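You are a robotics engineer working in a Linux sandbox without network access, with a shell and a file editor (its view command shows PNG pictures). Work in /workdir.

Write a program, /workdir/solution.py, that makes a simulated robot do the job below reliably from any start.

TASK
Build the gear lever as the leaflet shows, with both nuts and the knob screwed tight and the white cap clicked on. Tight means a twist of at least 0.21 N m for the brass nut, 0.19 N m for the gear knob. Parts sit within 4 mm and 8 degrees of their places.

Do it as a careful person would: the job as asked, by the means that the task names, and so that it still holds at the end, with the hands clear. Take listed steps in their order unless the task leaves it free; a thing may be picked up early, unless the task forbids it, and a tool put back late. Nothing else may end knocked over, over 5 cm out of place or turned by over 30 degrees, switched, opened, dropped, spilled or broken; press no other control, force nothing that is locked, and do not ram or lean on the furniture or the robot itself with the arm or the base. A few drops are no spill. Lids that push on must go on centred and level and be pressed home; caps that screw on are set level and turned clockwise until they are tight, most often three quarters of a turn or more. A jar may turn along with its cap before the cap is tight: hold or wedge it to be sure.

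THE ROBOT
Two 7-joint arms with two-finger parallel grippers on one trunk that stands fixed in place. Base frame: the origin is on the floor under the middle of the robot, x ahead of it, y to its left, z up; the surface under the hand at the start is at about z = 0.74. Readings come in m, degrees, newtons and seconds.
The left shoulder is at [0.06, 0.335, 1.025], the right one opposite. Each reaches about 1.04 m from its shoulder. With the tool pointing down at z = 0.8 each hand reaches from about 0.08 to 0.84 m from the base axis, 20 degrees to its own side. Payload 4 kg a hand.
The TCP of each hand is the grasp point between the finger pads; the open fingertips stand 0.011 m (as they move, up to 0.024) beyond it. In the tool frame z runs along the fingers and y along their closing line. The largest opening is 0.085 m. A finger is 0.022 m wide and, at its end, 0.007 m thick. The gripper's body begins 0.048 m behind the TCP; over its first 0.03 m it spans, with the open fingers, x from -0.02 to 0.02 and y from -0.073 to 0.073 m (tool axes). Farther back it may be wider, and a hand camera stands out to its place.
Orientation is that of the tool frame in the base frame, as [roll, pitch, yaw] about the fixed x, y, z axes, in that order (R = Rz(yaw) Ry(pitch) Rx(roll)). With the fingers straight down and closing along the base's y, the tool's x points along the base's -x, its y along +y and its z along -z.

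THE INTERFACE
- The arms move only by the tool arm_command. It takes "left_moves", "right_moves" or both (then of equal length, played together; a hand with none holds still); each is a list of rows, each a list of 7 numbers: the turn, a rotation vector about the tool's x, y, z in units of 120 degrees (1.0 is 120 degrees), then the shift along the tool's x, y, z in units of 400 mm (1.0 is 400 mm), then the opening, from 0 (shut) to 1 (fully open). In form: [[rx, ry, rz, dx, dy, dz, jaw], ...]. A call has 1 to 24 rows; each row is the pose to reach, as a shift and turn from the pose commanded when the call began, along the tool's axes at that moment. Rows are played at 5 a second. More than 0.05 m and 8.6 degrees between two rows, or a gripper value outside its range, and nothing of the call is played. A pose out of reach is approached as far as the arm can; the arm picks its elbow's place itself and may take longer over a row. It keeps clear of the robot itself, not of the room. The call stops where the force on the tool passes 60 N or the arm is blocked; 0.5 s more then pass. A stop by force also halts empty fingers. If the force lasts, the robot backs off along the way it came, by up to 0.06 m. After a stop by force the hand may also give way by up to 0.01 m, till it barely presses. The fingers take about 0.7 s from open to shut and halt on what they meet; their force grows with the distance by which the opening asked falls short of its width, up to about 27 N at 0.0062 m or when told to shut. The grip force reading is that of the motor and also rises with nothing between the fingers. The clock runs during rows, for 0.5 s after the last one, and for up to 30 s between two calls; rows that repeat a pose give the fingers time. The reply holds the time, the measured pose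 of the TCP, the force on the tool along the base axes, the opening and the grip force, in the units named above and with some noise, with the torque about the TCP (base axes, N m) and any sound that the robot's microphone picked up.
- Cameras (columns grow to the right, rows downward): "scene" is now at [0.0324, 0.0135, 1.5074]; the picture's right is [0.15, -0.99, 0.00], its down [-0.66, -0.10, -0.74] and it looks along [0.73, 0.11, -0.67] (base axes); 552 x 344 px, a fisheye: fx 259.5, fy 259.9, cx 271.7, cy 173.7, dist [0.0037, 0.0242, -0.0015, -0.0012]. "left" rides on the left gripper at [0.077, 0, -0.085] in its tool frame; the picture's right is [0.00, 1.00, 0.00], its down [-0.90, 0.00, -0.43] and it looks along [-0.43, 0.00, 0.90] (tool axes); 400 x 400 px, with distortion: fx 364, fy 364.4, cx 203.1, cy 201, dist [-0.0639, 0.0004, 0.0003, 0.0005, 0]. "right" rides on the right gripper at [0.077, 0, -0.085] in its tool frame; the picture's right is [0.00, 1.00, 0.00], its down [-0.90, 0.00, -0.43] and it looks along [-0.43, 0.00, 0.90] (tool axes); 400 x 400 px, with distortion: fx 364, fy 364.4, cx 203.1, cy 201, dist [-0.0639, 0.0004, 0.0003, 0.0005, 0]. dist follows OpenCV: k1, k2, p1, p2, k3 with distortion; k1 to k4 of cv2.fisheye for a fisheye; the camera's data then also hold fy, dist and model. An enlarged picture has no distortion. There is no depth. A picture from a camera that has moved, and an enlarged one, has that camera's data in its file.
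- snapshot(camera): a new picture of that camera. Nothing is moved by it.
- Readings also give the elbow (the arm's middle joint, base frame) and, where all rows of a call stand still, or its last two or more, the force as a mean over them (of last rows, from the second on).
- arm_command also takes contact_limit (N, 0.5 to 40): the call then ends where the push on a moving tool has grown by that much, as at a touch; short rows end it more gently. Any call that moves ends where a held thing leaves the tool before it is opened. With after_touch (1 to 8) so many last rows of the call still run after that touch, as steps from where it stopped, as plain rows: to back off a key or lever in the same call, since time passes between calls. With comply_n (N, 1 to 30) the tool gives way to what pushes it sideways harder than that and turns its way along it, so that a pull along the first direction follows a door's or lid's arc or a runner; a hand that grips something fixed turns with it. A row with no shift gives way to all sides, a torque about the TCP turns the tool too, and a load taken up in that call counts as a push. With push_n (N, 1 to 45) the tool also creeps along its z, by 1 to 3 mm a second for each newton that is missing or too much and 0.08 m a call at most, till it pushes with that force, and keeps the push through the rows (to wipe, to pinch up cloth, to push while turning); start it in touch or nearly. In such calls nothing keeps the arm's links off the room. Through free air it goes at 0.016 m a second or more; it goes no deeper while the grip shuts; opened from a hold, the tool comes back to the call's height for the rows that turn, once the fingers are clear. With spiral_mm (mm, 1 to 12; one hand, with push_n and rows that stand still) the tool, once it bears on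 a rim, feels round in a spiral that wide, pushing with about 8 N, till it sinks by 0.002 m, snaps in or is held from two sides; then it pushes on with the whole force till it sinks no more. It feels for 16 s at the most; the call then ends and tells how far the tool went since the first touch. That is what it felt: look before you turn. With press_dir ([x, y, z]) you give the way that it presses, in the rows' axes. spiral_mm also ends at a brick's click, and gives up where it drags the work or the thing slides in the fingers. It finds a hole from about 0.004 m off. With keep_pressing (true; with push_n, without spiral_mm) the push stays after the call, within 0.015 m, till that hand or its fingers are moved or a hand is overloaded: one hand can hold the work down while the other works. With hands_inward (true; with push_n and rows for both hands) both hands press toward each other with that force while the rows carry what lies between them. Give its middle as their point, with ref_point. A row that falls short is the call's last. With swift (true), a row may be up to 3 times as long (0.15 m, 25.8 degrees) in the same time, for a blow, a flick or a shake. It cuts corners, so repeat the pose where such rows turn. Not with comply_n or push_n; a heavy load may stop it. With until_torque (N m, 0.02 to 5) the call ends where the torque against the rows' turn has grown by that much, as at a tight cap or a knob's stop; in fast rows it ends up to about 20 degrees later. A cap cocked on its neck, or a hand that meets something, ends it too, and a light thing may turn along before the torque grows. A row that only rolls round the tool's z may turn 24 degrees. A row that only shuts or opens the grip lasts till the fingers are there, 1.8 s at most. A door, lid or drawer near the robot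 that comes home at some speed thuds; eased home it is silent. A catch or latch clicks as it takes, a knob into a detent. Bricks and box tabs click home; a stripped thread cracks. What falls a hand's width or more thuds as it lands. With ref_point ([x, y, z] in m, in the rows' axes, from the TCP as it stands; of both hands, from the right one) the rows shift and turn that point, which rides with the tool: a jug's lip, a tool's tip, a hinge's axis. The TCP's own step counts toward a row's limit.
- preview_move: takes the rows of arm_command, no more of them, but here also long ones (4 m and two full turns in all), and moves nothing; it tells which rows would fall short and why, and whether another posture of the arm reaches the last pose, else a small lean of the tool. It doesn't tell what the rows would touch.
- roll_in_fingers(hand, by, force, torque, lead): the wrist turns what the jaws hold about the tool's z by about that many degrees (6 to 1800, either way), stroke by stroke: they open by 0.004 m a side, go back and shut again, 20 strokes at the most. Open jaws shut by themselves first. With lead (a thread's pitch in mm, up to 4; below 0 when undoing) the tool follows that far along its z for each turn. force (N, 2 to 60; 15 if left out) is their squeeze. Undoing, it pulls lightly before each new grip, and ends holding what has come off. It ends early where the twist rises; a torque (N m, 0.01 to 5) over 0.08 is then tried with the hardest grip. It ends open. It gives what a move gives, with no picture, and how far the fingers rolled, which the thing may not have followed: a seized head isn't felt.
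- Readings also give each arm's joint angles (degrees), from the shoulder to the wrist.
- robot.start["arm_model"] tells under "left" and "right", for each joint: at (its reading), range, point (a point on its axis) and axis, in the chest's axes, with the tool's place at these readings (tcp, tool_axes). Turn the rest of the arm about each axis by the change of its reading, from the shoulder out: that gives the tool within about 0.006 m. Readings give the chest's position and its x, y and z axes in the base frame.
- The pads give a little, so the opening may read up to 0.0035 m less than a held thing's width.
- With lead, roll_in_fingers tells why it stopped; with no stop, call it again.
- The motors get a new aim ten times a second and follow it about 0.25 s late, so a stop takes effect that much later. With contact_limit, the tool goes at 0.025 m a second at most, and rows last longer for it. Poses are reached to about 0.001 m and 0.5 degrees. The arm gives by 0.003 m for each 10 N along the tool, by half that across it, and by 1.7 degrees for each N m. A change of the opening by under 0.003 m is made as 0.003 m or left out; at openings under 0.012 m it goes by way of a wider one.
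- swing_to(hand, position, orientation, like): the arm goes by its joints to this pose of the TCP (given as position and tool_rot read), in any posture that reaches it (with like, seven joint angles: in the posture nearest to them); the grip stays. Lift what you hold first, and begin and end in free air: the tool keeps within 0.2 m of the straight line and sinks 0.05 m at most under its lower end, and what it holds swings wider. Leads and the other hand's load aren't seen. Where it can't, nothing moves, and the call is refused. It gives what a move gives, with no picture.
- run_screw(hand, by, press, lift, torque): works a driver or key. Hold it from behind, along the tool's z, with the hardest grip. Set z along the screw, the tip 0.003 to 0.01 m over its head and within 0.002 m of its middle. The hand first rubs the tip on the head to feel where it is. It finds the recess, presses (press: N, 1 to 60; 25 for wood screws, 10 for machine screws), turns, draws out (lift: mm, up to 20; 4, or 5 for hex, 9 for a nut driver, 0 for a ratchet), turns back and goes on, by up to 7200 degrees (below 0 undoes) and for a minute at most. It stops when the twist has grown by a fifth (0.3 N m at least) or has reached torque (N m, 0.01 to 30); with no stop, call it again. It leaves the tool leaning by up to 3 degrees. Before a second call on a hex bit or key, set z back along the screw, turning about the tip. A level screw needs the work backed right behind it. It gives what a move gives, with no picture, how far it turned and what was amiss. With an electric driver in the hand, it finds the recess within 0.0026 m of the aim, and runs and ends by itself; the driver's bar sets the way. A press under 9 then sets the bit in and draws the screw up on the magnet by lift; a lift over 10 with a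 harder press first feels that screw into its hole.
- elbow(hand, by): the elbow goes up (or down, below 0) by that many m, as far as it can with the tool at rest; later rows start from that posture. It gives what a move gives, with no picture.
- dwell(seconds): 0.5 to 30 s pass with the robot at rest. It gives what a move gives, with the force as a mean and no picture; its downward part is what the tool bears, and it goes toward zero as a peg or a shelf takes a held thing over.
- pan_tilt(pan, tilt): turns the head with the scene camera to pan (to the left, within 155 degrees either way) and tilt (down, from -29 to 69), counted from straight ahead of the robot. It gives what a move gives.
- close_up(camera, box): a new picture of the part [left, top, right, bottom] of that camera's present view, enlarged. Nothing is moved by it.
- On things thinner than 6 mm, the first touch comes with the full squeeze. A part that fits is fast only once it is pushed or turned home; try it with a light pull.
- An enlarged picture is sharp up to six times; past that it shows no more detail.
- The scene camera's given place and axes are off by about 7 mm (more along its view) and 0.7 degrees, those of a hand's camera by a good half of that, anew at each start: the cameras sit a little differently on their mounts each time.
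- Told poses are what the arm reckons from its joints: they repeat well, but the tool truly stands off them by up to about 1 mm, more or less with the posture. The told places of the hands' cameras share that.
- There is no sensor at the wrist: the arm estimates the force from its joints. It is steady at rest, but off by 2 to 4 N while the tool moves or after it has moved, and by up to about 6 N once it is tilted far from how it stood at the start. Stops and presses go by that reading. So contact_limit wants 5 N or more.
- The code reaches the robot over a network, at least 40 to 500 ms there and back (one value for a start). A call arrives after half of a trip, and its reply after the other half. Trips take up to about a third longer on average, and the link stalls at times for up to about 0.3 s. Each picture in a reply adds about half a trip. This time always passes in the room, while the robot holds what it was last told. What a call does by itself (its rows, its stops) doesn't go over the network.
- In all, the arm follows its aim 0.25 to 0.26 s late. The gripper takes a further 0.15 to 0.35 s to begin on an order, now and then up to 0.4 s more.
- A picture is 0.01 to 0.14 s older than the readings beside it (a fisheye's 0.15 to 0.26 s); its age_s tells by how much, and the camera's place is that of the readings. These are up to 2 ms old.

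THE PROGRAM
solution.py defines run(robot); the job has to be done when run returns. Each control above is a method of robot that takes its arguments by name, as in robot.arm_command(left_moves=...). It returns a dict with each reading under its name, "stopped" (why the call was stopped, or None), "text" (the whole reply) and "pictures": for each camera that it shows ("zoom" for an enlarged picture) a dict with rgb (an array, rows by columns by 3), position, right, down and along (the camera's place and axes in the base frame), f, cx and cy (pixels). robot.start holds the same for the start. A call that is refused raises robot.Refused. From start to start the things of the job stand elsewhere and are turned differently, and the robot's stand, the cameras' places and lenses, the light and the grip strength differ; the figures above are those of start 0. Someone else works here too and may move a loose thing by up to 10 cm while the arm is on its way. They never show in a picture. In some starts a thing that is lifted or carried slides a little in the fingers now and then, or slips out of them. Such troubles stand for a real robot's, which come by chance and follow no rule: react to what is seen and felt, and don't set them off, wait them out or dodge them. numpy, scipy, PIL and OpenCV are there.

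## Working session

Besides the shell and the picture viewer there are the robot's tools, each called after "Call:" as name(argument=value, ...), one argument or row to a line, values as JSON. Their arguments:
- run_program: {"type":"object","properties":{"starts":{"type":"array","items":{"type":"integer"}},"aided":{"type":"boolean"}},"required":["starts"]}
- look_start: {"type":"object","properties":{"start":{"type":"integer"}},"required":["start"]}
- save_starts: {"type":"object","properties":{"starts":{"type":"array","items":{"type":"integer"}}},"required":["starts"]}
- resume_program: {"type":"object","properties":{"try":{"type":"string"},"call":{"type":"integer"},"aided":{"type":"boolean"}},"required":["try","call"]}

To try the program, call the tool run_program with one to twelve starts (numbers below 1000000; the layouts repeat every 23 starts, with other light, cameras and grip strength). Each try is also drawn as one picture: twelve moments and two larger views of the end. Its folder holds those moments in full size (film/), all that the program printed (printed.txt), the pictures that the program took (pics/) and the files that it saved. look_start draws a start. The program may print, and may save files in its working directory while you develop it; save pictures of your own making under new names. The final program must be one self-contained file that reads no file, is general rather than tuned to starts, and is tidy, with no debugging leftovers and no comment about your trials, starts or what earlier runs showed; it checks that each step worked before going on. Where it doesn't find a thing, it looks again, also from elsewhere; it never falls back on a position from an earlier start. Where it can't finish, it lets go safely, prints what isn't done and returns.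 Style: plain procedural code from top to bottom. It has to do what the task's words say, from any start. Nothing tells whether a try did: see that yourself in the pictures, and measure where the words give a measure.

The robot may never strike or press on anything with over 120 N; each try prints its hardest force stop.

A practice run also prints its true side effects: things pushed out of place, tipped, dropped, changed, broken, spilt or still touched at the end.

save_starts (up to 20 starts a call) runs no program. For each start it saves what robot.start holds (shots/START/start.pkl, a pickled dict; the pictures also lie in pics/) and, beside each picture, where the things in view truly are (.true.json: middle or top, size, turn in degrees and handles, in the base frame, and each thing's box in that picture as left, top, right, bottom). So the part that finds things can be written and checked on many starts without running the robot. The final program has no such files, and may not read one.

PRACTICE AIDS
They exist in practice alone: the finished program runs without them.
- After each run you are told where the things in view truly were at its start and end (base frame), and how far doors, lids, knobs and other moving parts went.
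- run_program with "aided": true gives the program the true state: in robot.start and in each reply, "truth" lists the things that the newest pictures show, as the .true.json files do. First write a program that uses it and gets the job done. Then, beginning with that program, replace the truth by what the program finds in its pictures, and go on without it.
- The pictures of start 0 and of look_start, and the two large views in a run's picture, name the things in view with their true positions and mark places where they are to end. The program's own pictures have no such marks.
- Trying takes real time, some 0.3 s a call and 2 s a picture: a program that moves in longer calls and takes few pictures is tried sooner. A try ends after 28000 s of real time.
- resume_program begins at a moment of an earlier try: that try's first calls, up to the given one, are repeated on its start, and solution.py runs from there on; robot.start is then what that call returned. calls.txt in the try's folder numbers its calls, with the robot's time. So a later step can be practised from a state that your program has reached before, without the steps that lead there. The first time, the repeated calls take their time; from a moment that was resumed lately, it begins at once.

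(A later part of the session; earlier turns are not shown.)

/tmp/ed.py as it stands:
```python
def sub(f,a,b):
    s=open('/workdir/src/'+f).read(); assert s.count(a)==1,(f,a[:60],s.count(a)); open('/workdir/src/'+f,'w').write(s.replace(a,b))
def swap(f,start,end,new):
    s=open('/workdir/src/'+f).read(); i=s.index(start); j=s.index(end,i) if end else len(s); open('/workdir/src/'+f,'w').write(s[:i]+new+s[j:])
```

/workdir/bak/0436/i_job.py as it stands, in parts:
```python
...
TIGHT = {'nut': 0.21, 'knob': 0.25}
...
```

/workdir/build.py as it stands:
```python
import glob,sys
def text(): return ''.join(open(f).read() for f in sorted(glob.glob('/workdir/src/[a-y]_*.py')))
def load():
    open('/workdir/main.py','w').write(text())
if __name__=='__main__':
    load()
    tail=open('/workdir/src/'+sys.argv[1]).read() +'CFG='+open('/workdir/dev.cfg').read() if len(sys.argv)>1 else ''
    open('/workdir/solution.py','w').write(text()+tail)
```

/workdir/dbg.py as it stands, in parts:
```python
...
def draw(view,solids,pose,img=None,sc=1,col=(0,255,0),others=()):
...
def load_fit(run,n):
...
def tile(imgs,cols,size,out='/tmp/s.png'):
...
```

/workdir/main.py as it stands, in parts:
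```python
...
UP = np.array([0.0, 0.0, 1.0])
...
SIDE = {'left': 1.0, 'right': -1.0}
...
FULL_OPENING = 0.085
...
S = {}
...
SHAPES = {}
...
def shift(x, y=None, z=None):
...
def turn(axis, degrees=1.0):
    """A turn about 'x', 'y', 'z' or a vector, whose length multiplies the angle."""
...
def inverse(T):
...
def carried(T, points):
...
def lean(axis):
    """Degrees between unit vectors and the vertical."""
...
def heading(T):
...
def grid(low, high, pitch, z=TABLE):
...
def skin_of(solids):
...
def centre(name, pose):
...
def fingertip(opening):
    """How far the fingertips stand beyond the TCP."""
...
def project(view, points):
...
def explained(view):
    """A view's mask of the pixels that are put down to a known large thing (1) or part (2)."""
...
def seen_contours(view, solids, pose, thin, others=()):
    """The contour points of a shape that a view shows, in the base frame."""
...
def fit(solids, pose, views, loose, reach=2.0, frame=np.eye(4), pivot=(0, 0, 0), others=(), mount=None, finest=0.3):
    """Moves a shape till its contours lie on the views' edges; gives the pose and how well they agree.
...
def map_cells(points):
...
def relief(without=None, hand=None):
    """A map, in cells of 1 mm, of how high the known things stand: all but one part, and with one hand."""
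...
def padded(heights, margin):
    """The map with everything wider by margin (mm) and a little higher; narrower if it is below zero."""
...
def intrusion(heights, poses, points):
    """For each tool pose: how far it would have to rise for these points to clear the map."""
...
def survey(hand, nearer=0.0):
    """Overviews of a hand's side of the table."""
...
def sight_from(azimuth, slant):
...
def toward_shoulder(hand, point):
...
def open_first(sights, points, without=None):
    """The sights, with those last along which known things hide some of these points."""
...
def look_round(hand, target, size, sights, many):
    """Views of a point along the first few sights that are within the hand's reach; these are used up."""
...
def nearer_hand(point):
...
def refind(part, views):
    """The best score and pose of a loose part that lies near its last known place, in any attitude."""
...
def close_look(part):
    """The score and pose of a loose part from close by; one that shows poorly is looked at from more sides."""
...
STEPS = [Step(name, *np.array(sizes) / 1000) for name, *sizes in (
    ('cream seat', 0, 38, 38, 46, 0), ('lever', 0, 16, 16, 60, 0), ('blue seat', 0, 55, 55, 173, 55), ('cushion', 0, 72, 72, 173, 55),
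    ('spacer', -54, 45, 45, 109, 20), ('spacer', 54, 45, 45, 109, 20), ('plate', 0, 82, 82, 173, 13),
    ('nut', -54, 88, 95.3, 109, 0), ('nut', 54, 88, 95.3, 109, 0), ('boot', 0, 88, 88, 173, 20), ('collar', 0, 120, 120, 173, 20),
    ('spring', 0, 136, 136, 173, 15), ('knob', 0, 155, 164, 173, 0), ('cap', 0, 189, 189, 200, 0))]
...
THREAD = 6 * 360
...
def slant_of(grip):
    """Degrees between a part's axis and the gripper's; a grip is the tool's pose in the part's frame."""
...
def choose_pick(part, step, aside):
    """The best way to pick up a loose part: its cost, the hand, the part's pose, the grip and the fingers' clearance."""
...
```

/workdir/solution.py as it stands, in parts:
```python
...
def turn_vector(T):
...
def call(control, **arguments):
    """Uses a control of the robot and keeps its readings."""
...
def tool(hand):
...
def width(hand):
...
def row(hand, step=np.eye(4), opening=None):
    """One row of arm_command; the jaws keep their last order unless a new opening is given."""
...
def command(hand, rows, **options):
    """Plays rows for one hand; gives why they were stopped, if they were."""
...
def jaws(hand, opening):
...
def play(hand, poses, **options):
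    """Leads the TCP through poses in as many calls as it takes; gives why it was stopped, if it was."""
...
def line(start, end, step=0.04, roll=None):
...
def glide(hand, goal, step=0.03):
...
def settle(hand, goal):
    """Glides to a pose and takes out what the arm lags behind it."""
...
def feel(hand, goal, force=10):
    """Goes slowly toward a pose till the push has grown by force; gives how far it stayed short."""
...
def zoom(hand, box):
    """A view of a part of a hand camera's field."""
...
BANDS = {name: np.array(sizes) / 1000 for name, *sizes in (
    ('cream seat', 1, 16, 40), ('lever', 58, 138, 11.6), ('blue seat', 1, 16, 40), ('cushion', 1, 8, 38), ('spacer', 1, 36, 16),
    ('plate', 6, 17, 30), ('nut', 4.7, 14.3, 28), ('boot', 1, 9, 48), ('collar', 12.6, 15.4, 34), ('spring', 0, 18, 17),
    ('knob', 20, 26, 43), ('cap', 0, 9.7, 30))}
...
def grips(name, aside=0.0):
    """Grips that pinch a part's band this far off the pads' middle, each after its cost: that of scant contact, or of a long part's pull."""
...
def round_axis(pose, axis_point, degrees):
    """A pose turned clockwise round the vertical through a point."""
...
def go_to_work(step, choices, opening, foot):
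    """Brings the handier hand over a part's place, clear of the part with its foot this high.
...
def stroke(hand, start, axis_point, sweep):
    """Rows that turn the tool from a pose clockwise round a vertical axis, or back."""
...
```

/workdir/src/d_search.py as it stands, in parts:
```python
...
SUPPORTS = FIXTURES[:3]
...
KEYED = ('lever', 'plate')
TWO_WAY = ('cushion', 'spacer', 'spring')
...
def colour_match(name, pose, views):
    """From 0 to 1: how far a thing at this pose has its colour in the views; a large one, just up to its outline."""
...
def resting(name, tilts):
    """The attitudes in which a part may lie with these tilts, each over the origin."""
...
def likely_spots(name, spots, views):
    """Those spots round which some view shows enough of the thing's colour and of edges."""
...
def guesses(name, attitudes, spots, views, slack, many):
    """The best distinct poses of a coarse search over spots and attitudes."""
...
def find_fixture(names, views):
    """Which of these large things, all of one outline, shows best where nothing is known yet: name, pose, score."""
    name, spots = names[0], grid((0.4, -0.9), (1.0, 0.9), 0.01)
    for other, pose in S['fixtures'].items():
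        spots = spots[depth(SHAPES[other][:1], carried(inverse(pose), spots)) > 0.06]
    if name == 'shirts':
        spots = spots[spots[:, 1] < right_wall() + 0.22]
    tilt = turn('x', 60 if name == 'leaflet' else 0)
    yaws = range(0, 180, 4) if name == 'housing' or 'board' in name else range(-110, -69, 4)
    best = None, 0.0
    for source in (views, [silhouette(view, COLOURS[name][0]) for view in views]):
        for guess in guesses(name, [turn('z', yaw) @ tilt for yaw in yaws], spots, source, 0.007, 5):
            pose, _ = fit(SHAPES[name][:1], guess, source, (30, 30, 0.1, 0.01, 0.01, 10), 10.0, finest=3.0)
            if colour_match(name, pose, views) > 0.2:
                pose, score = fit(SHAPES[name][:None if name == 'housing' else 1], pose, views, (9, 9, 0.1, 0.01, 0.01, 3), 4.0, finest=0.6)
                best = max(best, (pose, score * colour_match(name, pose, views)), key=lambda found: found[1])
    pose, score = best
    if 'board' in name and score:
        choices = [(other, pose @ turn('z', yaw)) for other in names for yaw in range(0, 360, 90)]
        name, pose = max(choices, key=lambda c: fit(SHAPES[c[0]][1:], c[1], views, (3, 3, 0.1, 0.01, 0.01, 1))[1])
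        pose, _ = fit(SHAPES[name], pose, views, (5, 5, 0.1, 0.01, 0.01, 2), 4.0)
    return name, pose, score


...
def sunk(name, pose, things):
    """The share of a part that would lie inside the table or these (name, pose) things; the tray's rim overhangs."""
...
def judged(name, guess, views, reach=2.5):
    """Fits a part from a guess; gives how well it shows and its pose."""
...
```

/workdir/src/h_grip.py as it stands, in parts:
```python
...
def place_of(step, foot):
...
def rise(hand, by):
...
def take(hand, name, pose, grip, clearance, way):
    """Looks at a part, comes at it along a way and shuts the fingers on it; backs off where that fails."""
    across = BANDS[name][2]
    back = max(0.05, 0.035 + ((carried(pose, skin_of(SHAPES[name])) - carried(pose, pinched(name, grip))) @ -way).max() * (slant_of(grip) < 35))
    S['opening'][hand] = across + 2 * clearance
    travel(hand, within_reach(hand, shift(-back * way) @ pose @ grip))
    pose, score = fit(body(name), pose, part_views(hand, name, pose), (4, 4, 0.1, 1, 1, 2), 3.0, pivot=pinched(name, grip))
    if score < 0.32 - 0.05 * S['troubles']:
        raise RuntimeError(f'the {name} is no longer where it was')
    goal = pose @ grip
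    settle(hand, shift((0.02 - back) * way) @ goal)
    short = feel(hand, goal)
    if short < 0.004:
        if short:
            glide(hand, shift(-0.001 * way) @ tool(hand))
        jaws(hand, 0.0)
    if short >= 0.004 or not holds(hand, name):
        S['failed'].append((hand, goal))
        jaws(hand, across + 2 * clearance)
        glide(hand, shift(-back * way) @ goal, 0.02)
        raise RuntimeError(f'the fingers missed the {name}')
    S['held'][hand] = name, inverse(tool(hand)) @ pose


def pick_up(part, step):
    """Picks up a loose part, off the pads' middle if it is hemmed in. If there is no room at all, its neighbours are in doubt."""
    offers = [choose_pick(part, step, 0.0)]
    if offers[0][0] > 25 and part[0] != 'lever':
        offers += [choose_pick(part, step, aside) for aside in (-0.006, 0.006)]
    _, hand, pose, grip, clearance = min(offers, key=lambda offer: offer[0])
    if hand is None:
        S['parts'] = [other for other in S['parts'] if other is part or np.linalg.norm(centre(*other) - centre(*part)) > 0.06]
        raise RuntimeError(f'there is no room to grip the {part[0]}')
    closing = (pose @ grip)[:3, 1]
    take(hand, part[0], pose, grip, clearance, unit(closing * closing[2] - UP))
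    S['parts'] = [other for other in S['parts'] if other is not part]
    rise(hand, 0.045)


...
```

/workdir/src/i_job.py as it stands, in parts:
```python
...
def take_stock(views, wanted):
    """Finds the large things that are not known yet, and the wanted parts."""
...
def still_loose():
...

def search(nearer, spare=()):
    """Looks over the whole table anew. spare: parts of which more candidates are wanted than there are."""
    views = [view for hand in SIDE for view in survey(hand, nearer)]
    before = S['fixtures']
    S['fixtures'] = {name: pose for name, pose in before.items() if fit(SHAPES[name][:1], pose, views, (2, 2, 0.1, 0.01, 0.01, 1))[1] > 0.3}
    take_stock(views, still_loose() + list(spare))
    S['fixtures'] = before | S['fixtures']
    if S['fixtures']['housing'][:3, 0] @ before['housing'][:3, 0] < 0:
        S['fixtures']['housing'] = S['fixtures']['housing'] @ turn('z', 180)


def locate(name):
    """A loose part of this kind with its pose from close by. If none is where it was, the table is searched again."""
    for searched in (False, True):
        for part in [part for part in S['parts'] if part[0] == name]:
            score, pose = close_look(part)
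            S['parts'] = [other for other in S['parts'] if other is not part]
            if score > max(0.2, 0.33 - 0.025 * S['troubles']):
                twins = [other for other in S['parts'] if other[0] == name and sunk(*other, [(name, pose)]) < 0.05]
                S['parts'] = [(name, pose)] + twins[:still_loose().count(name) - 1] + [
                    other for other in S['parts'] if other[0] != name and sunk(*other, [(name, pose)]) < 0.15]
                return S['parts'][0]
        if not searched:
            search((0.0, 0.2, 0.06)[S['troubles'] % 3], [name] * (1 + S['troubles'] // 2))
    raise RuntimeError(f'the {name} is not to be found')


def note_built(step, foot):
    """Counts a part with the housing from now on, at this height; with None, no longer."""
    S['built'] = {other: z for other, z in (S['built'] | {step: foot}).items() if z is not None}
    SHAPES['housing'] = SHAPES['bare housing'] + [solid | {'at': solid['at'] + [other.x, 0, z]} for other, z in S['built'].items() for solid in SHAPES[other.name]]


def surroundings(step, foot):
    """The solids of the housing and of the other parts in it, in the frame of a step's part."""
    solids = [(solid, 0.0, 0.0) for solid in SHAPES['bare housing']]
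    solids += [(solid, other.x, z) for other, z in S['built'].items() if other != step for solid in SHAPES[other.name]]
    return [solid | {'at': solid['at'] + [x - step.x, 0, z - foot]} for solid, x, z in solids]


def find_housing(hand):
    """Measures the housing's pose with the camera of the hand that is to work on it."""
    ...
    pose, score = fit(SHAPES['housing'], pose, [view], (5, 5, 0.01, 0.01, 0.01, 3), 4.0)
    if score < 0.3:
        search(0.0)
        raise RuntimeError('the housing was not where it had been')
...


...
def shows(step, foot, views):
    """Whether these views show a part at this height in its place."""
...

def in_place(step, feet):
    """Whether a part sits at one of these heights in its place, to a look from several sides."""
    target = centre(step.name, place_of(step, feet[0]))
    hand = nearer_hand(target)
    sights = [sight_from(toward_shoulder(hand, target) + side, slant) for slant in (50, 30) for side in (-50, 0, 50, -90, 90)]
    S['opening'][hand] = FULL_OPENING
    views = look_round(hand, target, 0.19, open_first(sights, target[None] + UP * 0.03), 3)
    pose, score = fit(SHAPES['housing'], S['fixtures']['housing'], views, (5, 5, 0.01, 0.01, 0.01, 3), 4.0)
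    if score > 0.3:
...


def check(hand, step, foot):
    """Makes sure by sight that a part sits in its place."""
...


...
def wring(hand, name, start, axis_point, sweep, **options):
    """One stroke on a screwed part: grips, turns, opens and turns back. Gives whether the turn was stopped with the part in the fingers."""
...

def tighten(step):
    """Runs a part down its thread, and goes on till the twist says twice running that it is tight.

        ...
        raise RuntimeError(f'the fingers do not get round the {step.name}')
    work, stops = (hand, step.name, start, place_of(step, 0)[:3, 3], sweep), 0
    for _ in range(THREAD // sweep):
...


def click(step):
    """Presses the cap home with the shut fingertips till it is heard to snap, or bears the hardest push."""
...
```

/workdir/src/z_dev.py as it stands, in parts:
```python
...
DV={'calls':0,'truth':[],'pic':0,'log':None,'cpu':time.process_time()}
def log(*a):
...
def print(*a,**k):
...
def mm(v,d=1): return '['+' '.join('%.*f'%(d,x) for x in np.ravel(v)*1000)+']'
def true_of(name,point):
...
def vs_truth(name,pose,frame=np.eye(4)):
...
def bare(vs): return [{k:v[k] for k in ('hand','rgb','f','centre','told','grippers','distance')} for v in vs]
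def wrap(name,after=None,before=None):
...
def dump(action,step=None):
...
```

```bash
cd /workdir && mkdir -p bak/c7 && cp src/*.py bak/c7/ && cat > /tmp/e1.py <<'E'
exec(open('/tmp/ed.py').read())
sub('d_search.py',"""    pose, score = best
    if 'board' in name and score:""","""    pose, score = best
    if name == 'leaflet' and score:
        # The lines between its pictures can pass for its ends.
        pose = max((pose @ shift(x, 0, 0) for x in np.arange(-0.2, 0.2, 0.005)), key=lambda slid: colour_match(name, slid, views))
    if 'board' in name and score:""")
swap('i_job.py','def search(nearer','def note_built','''def search(nearer, spare=()):
    """Looks over the whole table anew. spare: parts of which more candidates are wanted than there are."""
    views = [view for hand in SIDE for view in survey(hand, nearer)]
    before = S['fixtures']
    S['fixtures'] = {name: pose for name, pose in before.items()
                     if name not in SUPPORTS or fit(SHAPES[name][:1], pose, views, (2, 2, 0.1, 0.01, 0.01, 1))[1] > 0.3}
    take_stock(views, still_loose() + list(spare))
    S['fixtures'] = before | S['fixtures']
    if S['fixtures']['housing'][:3, 0] @ before['housing'][:3, 0] < 0:
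        S['fixtures']['housing'] = S['fixtures']['housing'] @ turn('z', 180)


def housing_views(target, size, sides, many):
    """Views of a point on the housing from several sides; the housing's pose is measured in them."""
    hand = nearer_hand(target)
    sights = [sight_from(toward_shoulder(hand, target) + side, slant) for side, slant in sides]
    S['opening'][hand] = FULL_OPENING
    views = look_round(hand, target, size, sights, many)
    pose, score = fit(SHAPES['housing'], S['fixtures']['housing'], views, (5, 5, 0.01, 0.01, 0.01, 3), 4.0)
    if score > 0.22:
        S['fixtures']['housing'] = pose
    return views


def search_housing(name):
    """Looks for a part that has fallen onto the housing or hangs on a guide."""
    sides = (0, 8), (-90, 35), (90, 35), (0, 45), (-50, 30), (50, 30), (-90, 15), (90, 15)
    views = housing_views(carried(S['fixtures']['housing'], UP * 0.06), 0.24, sides, 4)
    S['parts'] = [(name, pose) for pose in fallen(name, views)] + S['parts']


def best_of_kind(name):
    """Looks closely at the known parts of a kind till one shows well; gives the best score and part.

    One that doesn't show is forgotten, and one at which grips have failed counts for less."""
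    best = 0.0, None
    for part in [part for part in S['parts'] if part[0] == name]:
        score, pose = close_look(part)
        S['parts'] = [other for other in S['parts'] if other is not part] + [(name, pose)] * int(score > 0.2)
        score -= 0.06 * sum(np.linalg.norm(goal[:3, 3] - centre(name, pose)) < 0.04 for _, goal in S['failed'])
        best = max(best, (score, (name, pose)), key=lambda found: found[0])
        if score > 0.45:
            break
    return best


def locate(name):
    """A loose part of this kind with its pose from close by. If none is where it was, it is sought anew."""
    offers = [best_of_kind(name)]
    if offers[0][0] < 0.33:
        if S['troubles']:
            search_housing(name)
            offers.append(best_of_kind(name))
        if offers[-1][0] < 0.45:
            search((0.0, 0.0, 0.2, 0.06)[S['troubles'] % 4], [name] * (1 + S['troubles'] // 2))
            offers.append(best_of_kind(name))
    score, part = max(offers, key=lambda offer: offer[0])
    if score < max(0.2, 0.33 - 0.025 * S['troubles']):
        raise RuntimeError(f'the {name} is not to be found')
    twins = [other for other in S['parts'] if other[0] == name and sunk(*other, [part]) < 0.05]
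    S['parts'] = [part] + twins[:still_loose().count(name) - 1] + [other for other in S['parts'] if other[0] != name and sunk(*other, [part]) < 0.15]
    return part


''')
swap('i_job.py','def in_place','def check','''def in_place(step, feet):
    """Whether a part sits at one of these heights in its place, to a look from several sides."""
    sides = [(side, slant) for slant in (50, 30) for side in (-50, 0, 50, -90, 90)]
    views = housing_views(centre(step.name, place_of(step, feet[0])), 0.19, sides, 3)
    return any(shows(step, foot, views) for foot in feet)


''')
sub('i_job.py',"    views = look_round(hand, target, size, sights, many)\n","    views = look_round(hand, target, size, open_first(sights, target[None] + UP * 0.03) if many < 4 else sights, many)\n")
sub('i_job.py',"""    if score < 0.3:
        search(0.0)""","""    if score < 0.22:
        search(0.0)""")
s=open('/workdir/src/d_search.py').read()
s+='''

def fallen(name, views):
    """The likeliest poses of a part on or against the housing, whose own contours count for nothing."""
    housing, heights = S['fixtures']['housing'], relief()
    for view in views:
        for pixel in project(view, seen_contours(view, SHAPES['housing'], housing, 1)[0]).round().astype(int):
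            cv2.circle(explained(view), pixel.tolist(), 2, 1, -1)
    slack, extent = (0.004, 70) if name in KEYED else (0.0025, 14)
    spots = carried(housing, np.concatenate([grid((-0.13, -0.1), (0.13, 0.1), 1.5 * slack, z) for z in np.arange(0, 0.2, 1.5 * slack)]))
    spots = spots[(spots[:, 2] > padded(heights, -extent)[map_cells(spots)]) & (spots[:, 2] < padded(heights, 12)[map_cells(spots)])]
    tilts = {'lever': range(8, 130, 8), 'plate': (0, 17, 35)}.get(name, range(0, 91 if name in TWO_WAY else 181, 22))
    poses = guesses(name, resting(name, tilts)[::4 if name == 'lever' else 2], spots if name in KEYED else likely_spots(name, spots, views), views, slack, 16)
    offers = sorted((judged(name, pose, views, 1500 * slack) for pose in poses), key=lambda offer: -offer[0])
    return [pose for score, pose in offers[:1] if score > 0.15]
'''
open('/workdir/src/d_search.py','w').write(s)
sub('h_grip.py',"""    if score < 0.32 - 0.05 * S['troubles']:
        raise RuntimeError(f'the {name} is no longer where it was')
    goal = pose @ grip
""","""    goal = pose @ grip
    if score < 0.32 - 0.05 * S['troubles']:
        S['failed'].append((hand, goal))
        raise RuntimeError(f'the {name} is no longer where it was')
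""")
sub('h_grip.py',"""    S['parts'] = [other for other in S['parts'] if other is not part]
    rise(hand, 0.045)
""","""    S['parts'] = [other for other in S['parts'] if other is not part]
    rise(hand, max(0.045, intrusion(padded(relief(), 7), [pose], skin_of(SHAPES[part[0]]))[0]))
""")
E
python3 /tmp/e1.py && cat > /tmp/fa.py <<'E'
import sys; sys.path.insert(0,'/workdir')
from dbg import *
I=[]
for a in sys.argv[1:]:
    run,n,name=a.split(':'); D=load_fit(run,int(n)); V=D['views']; S['parts']=[]
    if 'drop' in a or name=='plate':
        for k in list(S['built']):
            if k.name==name: note_built(k,None)
    t0=time.process_time(); P=fallen(name,V)
    for p in P:
        sc,p=judged(name,p,V); print(a,'%.2f'%sc,(carried(inverse(S['fixtures']['housing']),centre(name,p))*1000).round(1),'tilt %.0f'%lean(p[:3,2]),'yaw %.0f'%heading(inverse(S['fixtures']['housing'])@p),'%.0fs'%(time.process_time()-t0))
    if not P: print(a,'none','%.0fs'%(time.process_time()-t0))
    I+=[draw(v,SHAPES[name],P[0]) if P else v['rgb'][:,:,::-1] for v in V[:4]]
tile(I,4 if len(V)>3 else 3,330)
E
python3 /tmp/fa.py 025_start26:106:plate "025_start26:106:spacer" "025_start26:106:nut" "025_start26:106:lever"
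```

```text
025_start26:106:plate 0.38 [ 0.4 -0.9 90.3] tilt 1 yaw -161 7s
025_start26:106:spacer 0.15 [-45.3 -29.3  69.8] tilt 36 yaw 134 4s
025_start26:106:nut 0.16 [86.1 92.2 10.7] tilt 121 yaw 62 6s
025_start26:106:lever none 11s
```

View /tmp/s.png

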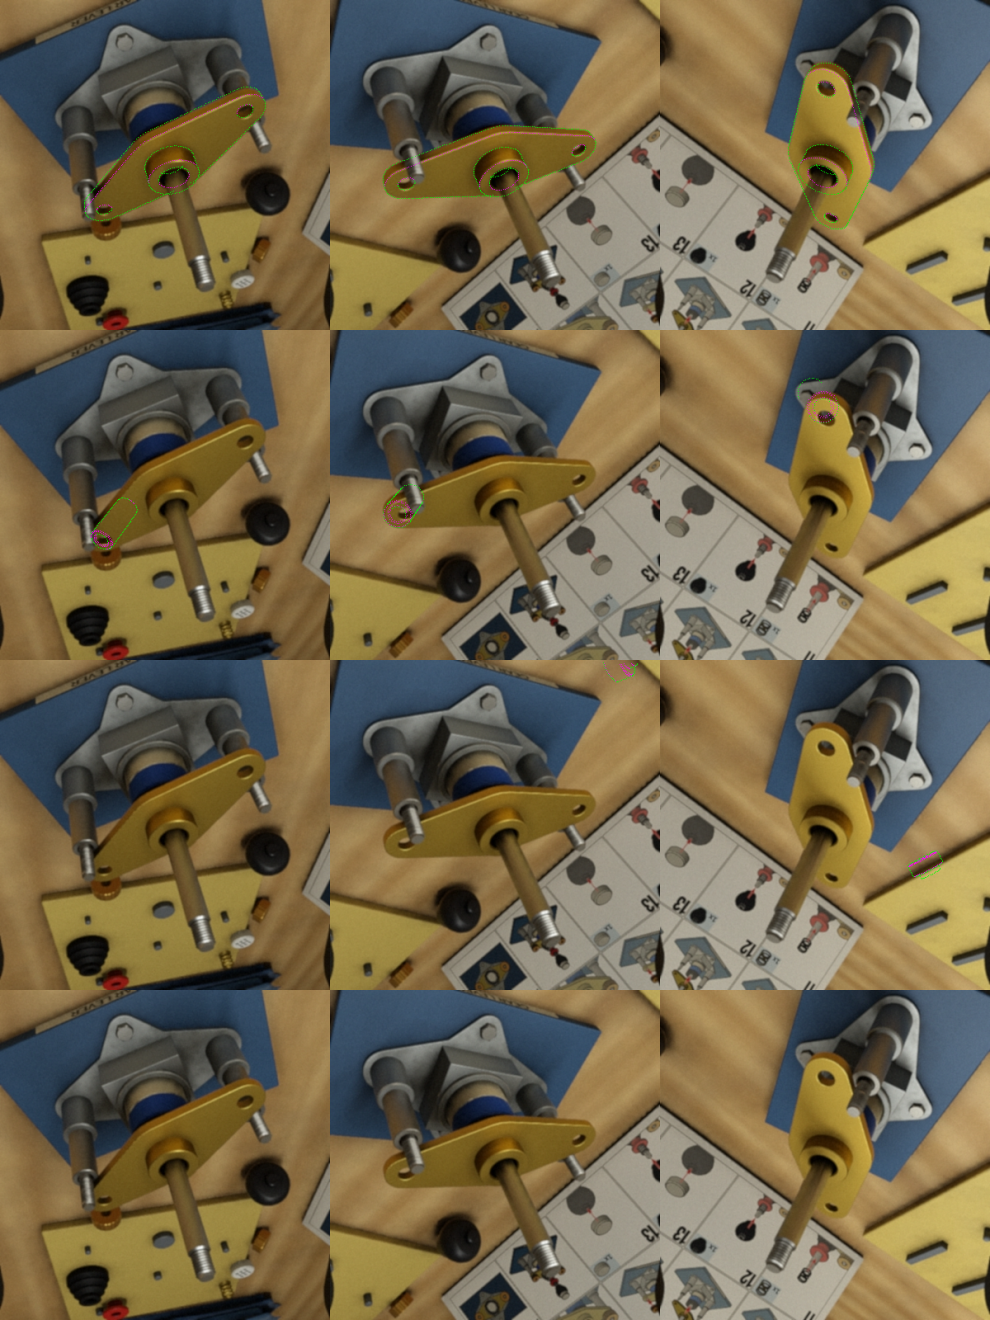

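```bash
cd /workdir && cat > /tmp/e2.py <<'E'
exec(open('/tmp/ed.py').read())
sub('i_job.py',"open_first(sights, target[None] + UP * 0.03) if many < 4 else sights, many)","open_first(sights, target[None] + UP * 0.03), many)")
swap('i_job.py',"    work, stops = (hand,","def click",'''    work = hand, step.name, start, place_of(step, 0)[:3, 3], sweep
    for _ in range(THREAD // sweep):
        wring(*work)
    tight = wring_till(work, [True] * 2, 1080 // sweep, until_torque=TIGHT[step.name])
    wring_till(work, [False] * max(4, 450 // sweep), 1800 // sweep)
    rise(hand, 0.05)
    check(hand, step, step.seated)
    if not tight:
        raise RuntimeError(f'the {step.name} does not get tight')


''')
sub('i_job.py',"def tighten(step):",'''def wring_till(work, ending, most, **options):
    """Makes strokes till the last few were stopped, or not, as ending lists it; gives whether it came to that."""
    stops = []
    while stops[-len(ending):] != ending and len(stops) < most:
        stops.append(wring(*work, **options))
    return stops[-len(ending):] == ending


def tighten(step):''')
E
python3 /tmp/e2.py; cat > /tmp/pk.py <<'E'
import sys; sys.path.insert(0,'/workdir')
from dbg import *
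D=load_fit('025_start26',106); V=D['views']; St=pickle.load(open('runs/025_start26/state6.pkl','rb'))
H=S['fixtures']['housing']; S['fixtures']=St['fixtures']|{'housing':H}; S['parts']=[p for p in St['parts'] if p[0]!='plate']; S['failed']=[]; S['held']={}
for k in list(S['built']):
    if k.name=='plate': note_built(k,None)
P=fallen('plate',V); sc,p=refind(('plate',P[0]),[{k:v[k] for k in ('hand','rgb','f','centre','told','grippers','distance')} for v in V]); print(sc)
part=('plate',p); S['parts'].append(part)
for aside in (0,-0.006,0.006):
    c,h,pose,g,cl=choose_pick(part,STEPS[6],aside); print(c,h,cl, slant_of(g) if h else '',carried(g,UP*fingertip(0.03)) if h else '')
print(intrusion(padded(relief(), 7), [p], skin_of(SHAPES['plate'])))
E
python3 /tmp/pk.py; sed -n 1,12p runs/025_start30/log.txt | cut -c1-200; grep -n "STEP 7" -A22 runs/025_start30/log.txt | cut -c1-200
```

```text
0.4276633598718319
14.304013299193288 left 0.009 29.999999999999993 [-0.00086603 -0.0005      0.01323205]
18.38450872963684 right 0.009 29.999999999999993 [-0.00259808 -0.0045      0.0145    ]
18.38450872963684 right 0.009 29.999999999999993 [-0.00259808 -0.0045      0.0145    ]
[0.08735794]
   2    3     elbow right {}  [] [455.7 -295.6 1072.1] [0.3, 0.1, 0.6]
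  35   54 calibrated left [-1.9 -4.8 -4.1 -5.0 -1.6 -3.4] [604.5 -122.7]
  64   85     elbow right {}  [] [534.1 -108.7 936.9] [2.2, 1.5, -0.3]
  68   96 calibrated right [-2.6 1.2 -1.2 1.7 7.6 -9.0] [601.8 -124.4]
  68   96 stock ['housing', 'second board', 'first board', 'tray', 'leaflet', 'shirts'] [('collar', '[580 -434 760]'), ('blue seat', '[612 231 759]'), ('plate', '[676 96 766]'), ('lever', '[770 283 74
  68   96 STEP 0 cream seat cpu 147
  77  145     elbow left {}  [] [508.6 48.4 849.6] [3.0, -1.6, -1.8]
  78  145   fit1 refind cream seat 0.60 3 views at [535 63 758] moved [1 -0 0] err[0.9 2.0 -0.5] tilt 0.0/0
  78  145  take right cream seat slant 0 lean 0 tip 6.5 clearance 9
  82  159   fit2 take cream seat 0.24 moved [-0.1 0.0 -0.0] [ 0.1 -0.6 -0. ] err[1.9 -1.0 0.5] tilt 0.6/0
  82  159 PRINT Trouble: the cream seat is no longer where it was.
  85  167     elbow left {}  [] [520.6 209.1 912.9] [2.8, -0.3, -2.6]
178: 359  637 STEP 7 nut cpu 199
179- 364  650     elbow right {}  [] [517.0 -383.9 845.7] [2.0, 0.7, -0.5]
180- 367  654     elbow right {}  [] [488.9 -415.8 810.8] [2.4, 2.0, 0.2]
181- 368  654   fit98 refind nut 0.63 3 views at [540 -350 758] moved [1 2 -0] err[-0.5 0.0 0.5] tilt 0.0/0
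182- 368  654  take right nut slant 0 lean 0 tip 3.5 clearance 9
183- 370  664     elbow right {}  [] [539.9 -349.8 828.0] [0.2, 1.7, -0.1]
184- 371  664   fit99 take nut 0.64 moved [-0.6 -0.8 -0.0] [ 0.1 -0.6  0. ] err[-0.4 -0.4 -0.5] tilt 0.6/0
185- 376  670   feel short 0.0 dz -0.1
186- 377  672   took nut w 28.1 20.8 [0.6, 0.0, 0.5]
187- 379  673   fit100 measure_grip nut 0.58 moved [-0.6 -0.4 -0.0] [-0.  -0.2 -0. ] err[-0.2 -0.1 0.0] tilt 0.9/1
188- 379  673   fit101 measure_grip nut 0.69 moved [0.7 -0.4 -1.8] [ 0.3 -0.5  0. ] err[1.1 -0.1 -1.8] tilt 1.3/1
189- 379  673   fit102 measure_grip nut 0.69 moved [0.7 -0.4 -5.7] [ 0.3 -0.6  0. ] err[1.1 -0.1 -1.7] tilt 1.4/1
190- 379  673  seating right 0.3
191- 381  677   fit103 measure_grip nut 0.68 moved [-0.3 0.8 0.0] [0. 0. 0.] err[0.2 -0.0 -1.6] tilt 0.3/1
192- 381  677   fit104 measure_grip nut 0.68 moved [-0.4 0.8 0.1] [0.1 0.2 0. ] err[0.2 -0.0 -1.5] tilt 0.4/1
193- 381  677   fit105 measure_grip nut 0.68 moved [-0.5 0.8 -3.8] [0.1 0.1 0. ] err[0.1 -0.0 -1.4] tilt 0.4/1
194- 382  677   fit106 find_housing housing 0.50 moved [0.0 3.3 0.0] [-0.  -0.  -0.2] err[-0.6 0.2] yaw 103.0/103.0
195- 388  685   feel short 0.0 dz 2.5
196- 388  685   lowered True foot [-0.9 -0.4 1.5] [-0.8, 0.2, 4.6]
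197- 392  689   fit107 shows nut 0.66 moved [1.3 -0.5 -1.3] [-0.3 -1.  -0. ] err[0.6 -0.1 -2.0] tilt 1.1/0
198- 392  689  tighten
199- 395  701     elbow right {}  [] [613.6 -176.2 900.3] [-0.1, -0.3, 1.4]
200- 396  701   fit108 find_housing housing 0.53 moved [-0.3 -1.4 0.0] [0. 0. 0.] err[-1.0 -1.1] yaw 103.0/103.0
```

```bash
cd /workdir && cat > /tmp/hook.py <<'E'
_lower=lower
def lower(hand,step,goal):
    todo=DV['my'].get('drop',{}).get(STEPS.index(step))
    if todo:
        dx,dy,dz,yaw=todo.pop(0); p=(tool(hand)@S['held'][hand][1])[:3,3]
        glide(hand,shift(S['fixtures']['housing'][:3,:3]@np.array([dx,dy,dz])/1000)@round_axis(tool(hand),p,yaw),0.02)
        jaws(hand,BANDS[step.name][2]+0.012); rise(hand,0.02)
        raise RuntimeError('TEST DROP')
    return _lower(hand,step,goal)
def found_fallen(r,name,views):
    DV['pic']+=1; os.makedirs('fits',exist_ok=True)
    log('  fit%d'%DV['pic'],'fallen',name,len(views),[('%.2f'%judged(name,p,views)[0],mm(carried(inverse(S['fixtures']['housing']),centre(name,p)),0),vs_truth(name,p)) for p in r])
    pickle.dump(dict(who='refind',name=name,pose=(r+[np.eye(4)])[0],found=((r+[np.eye(4)])[0],0),views=[dict(v,rgb=cv2.imencode('.png',v['rgb'])[1]) for v in bare(views)],mount=S['mount'],gains=S['gains'],fixtures=S['fixtures'],built={tuple(k):v for k,v in S['built'].items()},truth=DV['truth']),open('fits/%03d.pkl'%DV['pic'],'wb'))
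wrap('fallen',found_fallen)
E
cat /tmp/hook.py >> src/z_dev.py; cp src/z_dev.py src/z_nut.py; cat >> src/z_nut.py <<'E'
_tighten=tighten
def tighten(step):
    if not DV['my'].get('nut'): return _tighten(step)
    choices=[(cost,grip,90) for cost,grip in grips('nut') if slant_of(grip)<2]
    hand,sweep,start=go_to_work(step,choices,0.037,step.put_on); feel(hand,start); ax=place_of(step,0)[:3,3]
    def yaw():
        zoom(hand,[100,150,300,350]); t=true_of('nut',ax+UP*0.095); return t['yaw'],round(t['centre'][2]*1000,1)
    def back():
        f=S['now'][hand+'_gripper_force'],round(width(hand)*1000,1),S['now'][hand+'_contact_force'],S['now']['stopped'] and S['now']['stopped'][:60]
        jaws(hand,0.037); play(hand,line(tool(hand),start) if lean(-tool(hand)[:3,2])>2 else [])
        gone=(90-heading(tool(hand)@inverse(start)))%360-90; command(hand,stroke(hand,tool(hand),ax,-gone))
        if np.linalg.norm((tool(hand)-start)[:3,3])>0.0012 or np.linalg.norm(turn_vector(inverse(start)@tool(hand)))>4: settle(hand,start)
        return f
    def plain(o=0.0,sw=90): command(hand,[row(hand,opening=o)]+stroke(hand,start,ax,sw)); return back()
    def rows(L,**o): command(hand,[row(hand,opening=0.0)]+[row(hand,T) for T in L],**o); return back()
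    for i in range(26):
        f=plain(0.0255)
        if i>21: log('light',yaw(),f)
    for o in (0.024,0.024,0.024,0.0225,0.0225,0.0225,0,0,0,0,0): f=plain(o); log('open',o,yaw(),f)
    tip=shift(0,0,fingertip(0.028)-0.004)
    def closing(): command(hand,[row(hand,turn('z',12*(i+1)),0.0) for i in range(9)]); return back()
    def roll(): r=call('roll_in_fingers',hand=hand,by=60,force=60,torque=1.0); log(r['text'][:200]); return back()
    def off(e):
        T=shift(e,0,0); command(hand,[row(hand,T)]*2); s=inverse(T)
        return rows([s@turn('z',8*(i+1))@T for i in range(6)])
    def top():
        rise(hand,0.02); jaws(hand,0.012); feel(hand,start,8); command(hand,[row(hand)]*8+[row(hand,turn('z',8*(i+1))) for i in range(8)],push_n=45)
        f=S['now'][hand+'_contact_force']; rise(hand,0.01); back(); return f
    M={'slow':lambda:rows([turn('z',3*(i+1)) for i in range(16)]),
       'closing':closing,
       'tiltx':lambda:rows([turn('z',6*(i+1))@tip@turn('x',a)@inverse(tip) for i,a in enumerate((0,0,5,10,5,0,-5,-10,-5,0))]),
       'tilty':lambda:rows([turn('z',6*(i+1))@tip@turn('y',a)@inverse(tip) for i,a in enumerate((0,0,5,10,5,0,-5,-10,-5,0))]),
       'sidey':lambda:rows([turn('z',8*(i+1))@shift(0,a/1000,0) for i,a in enumerate((0,0,3,-3,3,-3,3,-3,0))]),
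       'roll':roll,'off12':lambda:off(0.0125),'off14':lambda:off(0.014),'top':top}
    for name in DV['my']['nut']:
        plain(0.0,-20); ys=[yaw()[0]]
        for i in range(3): plain(); ys.append(yaw()[0])
        log('plain',ys)
        for i in range(3): f=M[name](); log(name,yaw(),f)
    rise(hand,0.05)
E
cat > dev.cfg <<'E'
{'cap':1100,
 30:{'steps':[7],'nut':['slow','closing','tiltx','roll','off14']},
 3:{'steps':[7],'nut':['tilty','sidey','tiltx','off12','top']},
 2:{'steps':[0,1],'drop':{0:[(12,14,8,0)],1:[(6,12,4,0)]}},
 5:{'steps':[1],'drop':{1:[(22,4,4,0),(0,0,0,0)]}},
 8:{'steps':[1,2,3],'drop':{2:[(8,3,0,0)],3:[(-9,5,0,0)]}},
 10:{'steps':[4,5,11],'drop':{4:[(6,4,0,0)],5:[(-14,3,0,0)]}},
 9:{'steps':[1,6],'drop':{6:[(0,0,0,15),(12,0,0,0)]}},
 7:{'steps':[1,11,12],'drop':{11:[(6,3,0,0)],12:[(7,3,0,0)]}}}
E
python3 build.py z_nut.py && python3 -c "import ast;ast.parse(open('solution.py').read())"
```

```text
(no output)
```

```bash
cd /workdir && cat > dev.cfg <<'E'
{'cap':1250,
 30:{'steps':[7],'nut':['slow','closing','tiltx','roll','off14']},
 3:{'steps':[7],'nut':['tilty','sidey','tiltx','off12','top']},
 2:{'steps':[0,1],'drop':{0:[(12,14,8,0)],1:[(6,12,4,0)]}},
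 5:{'steps':[0,1],'drop':{1:[(22,4,4,0),(0,0,0,30)]}},
 8:{'steps':[0,1,2,3],'drop':{2:[(8,3,0,0)],3:[(-9,5,0,0)]}},
 10:{'steps':[4,5],'drop':{4:[(6,4,0,0)],5:[(-14,3,0,0)]}},
 9:{'steps':[0,1,4,5,6],'drop':{6:[(0,0,0,15),(12,0,0,0)]}},
 7:{'steps':[0,1,12,13],'drop':{12:[(7,3,0,0)],13:[(6,6,0,0)]}}}
E
python3 build.py z_nut.py
```

```text
(no output)
```

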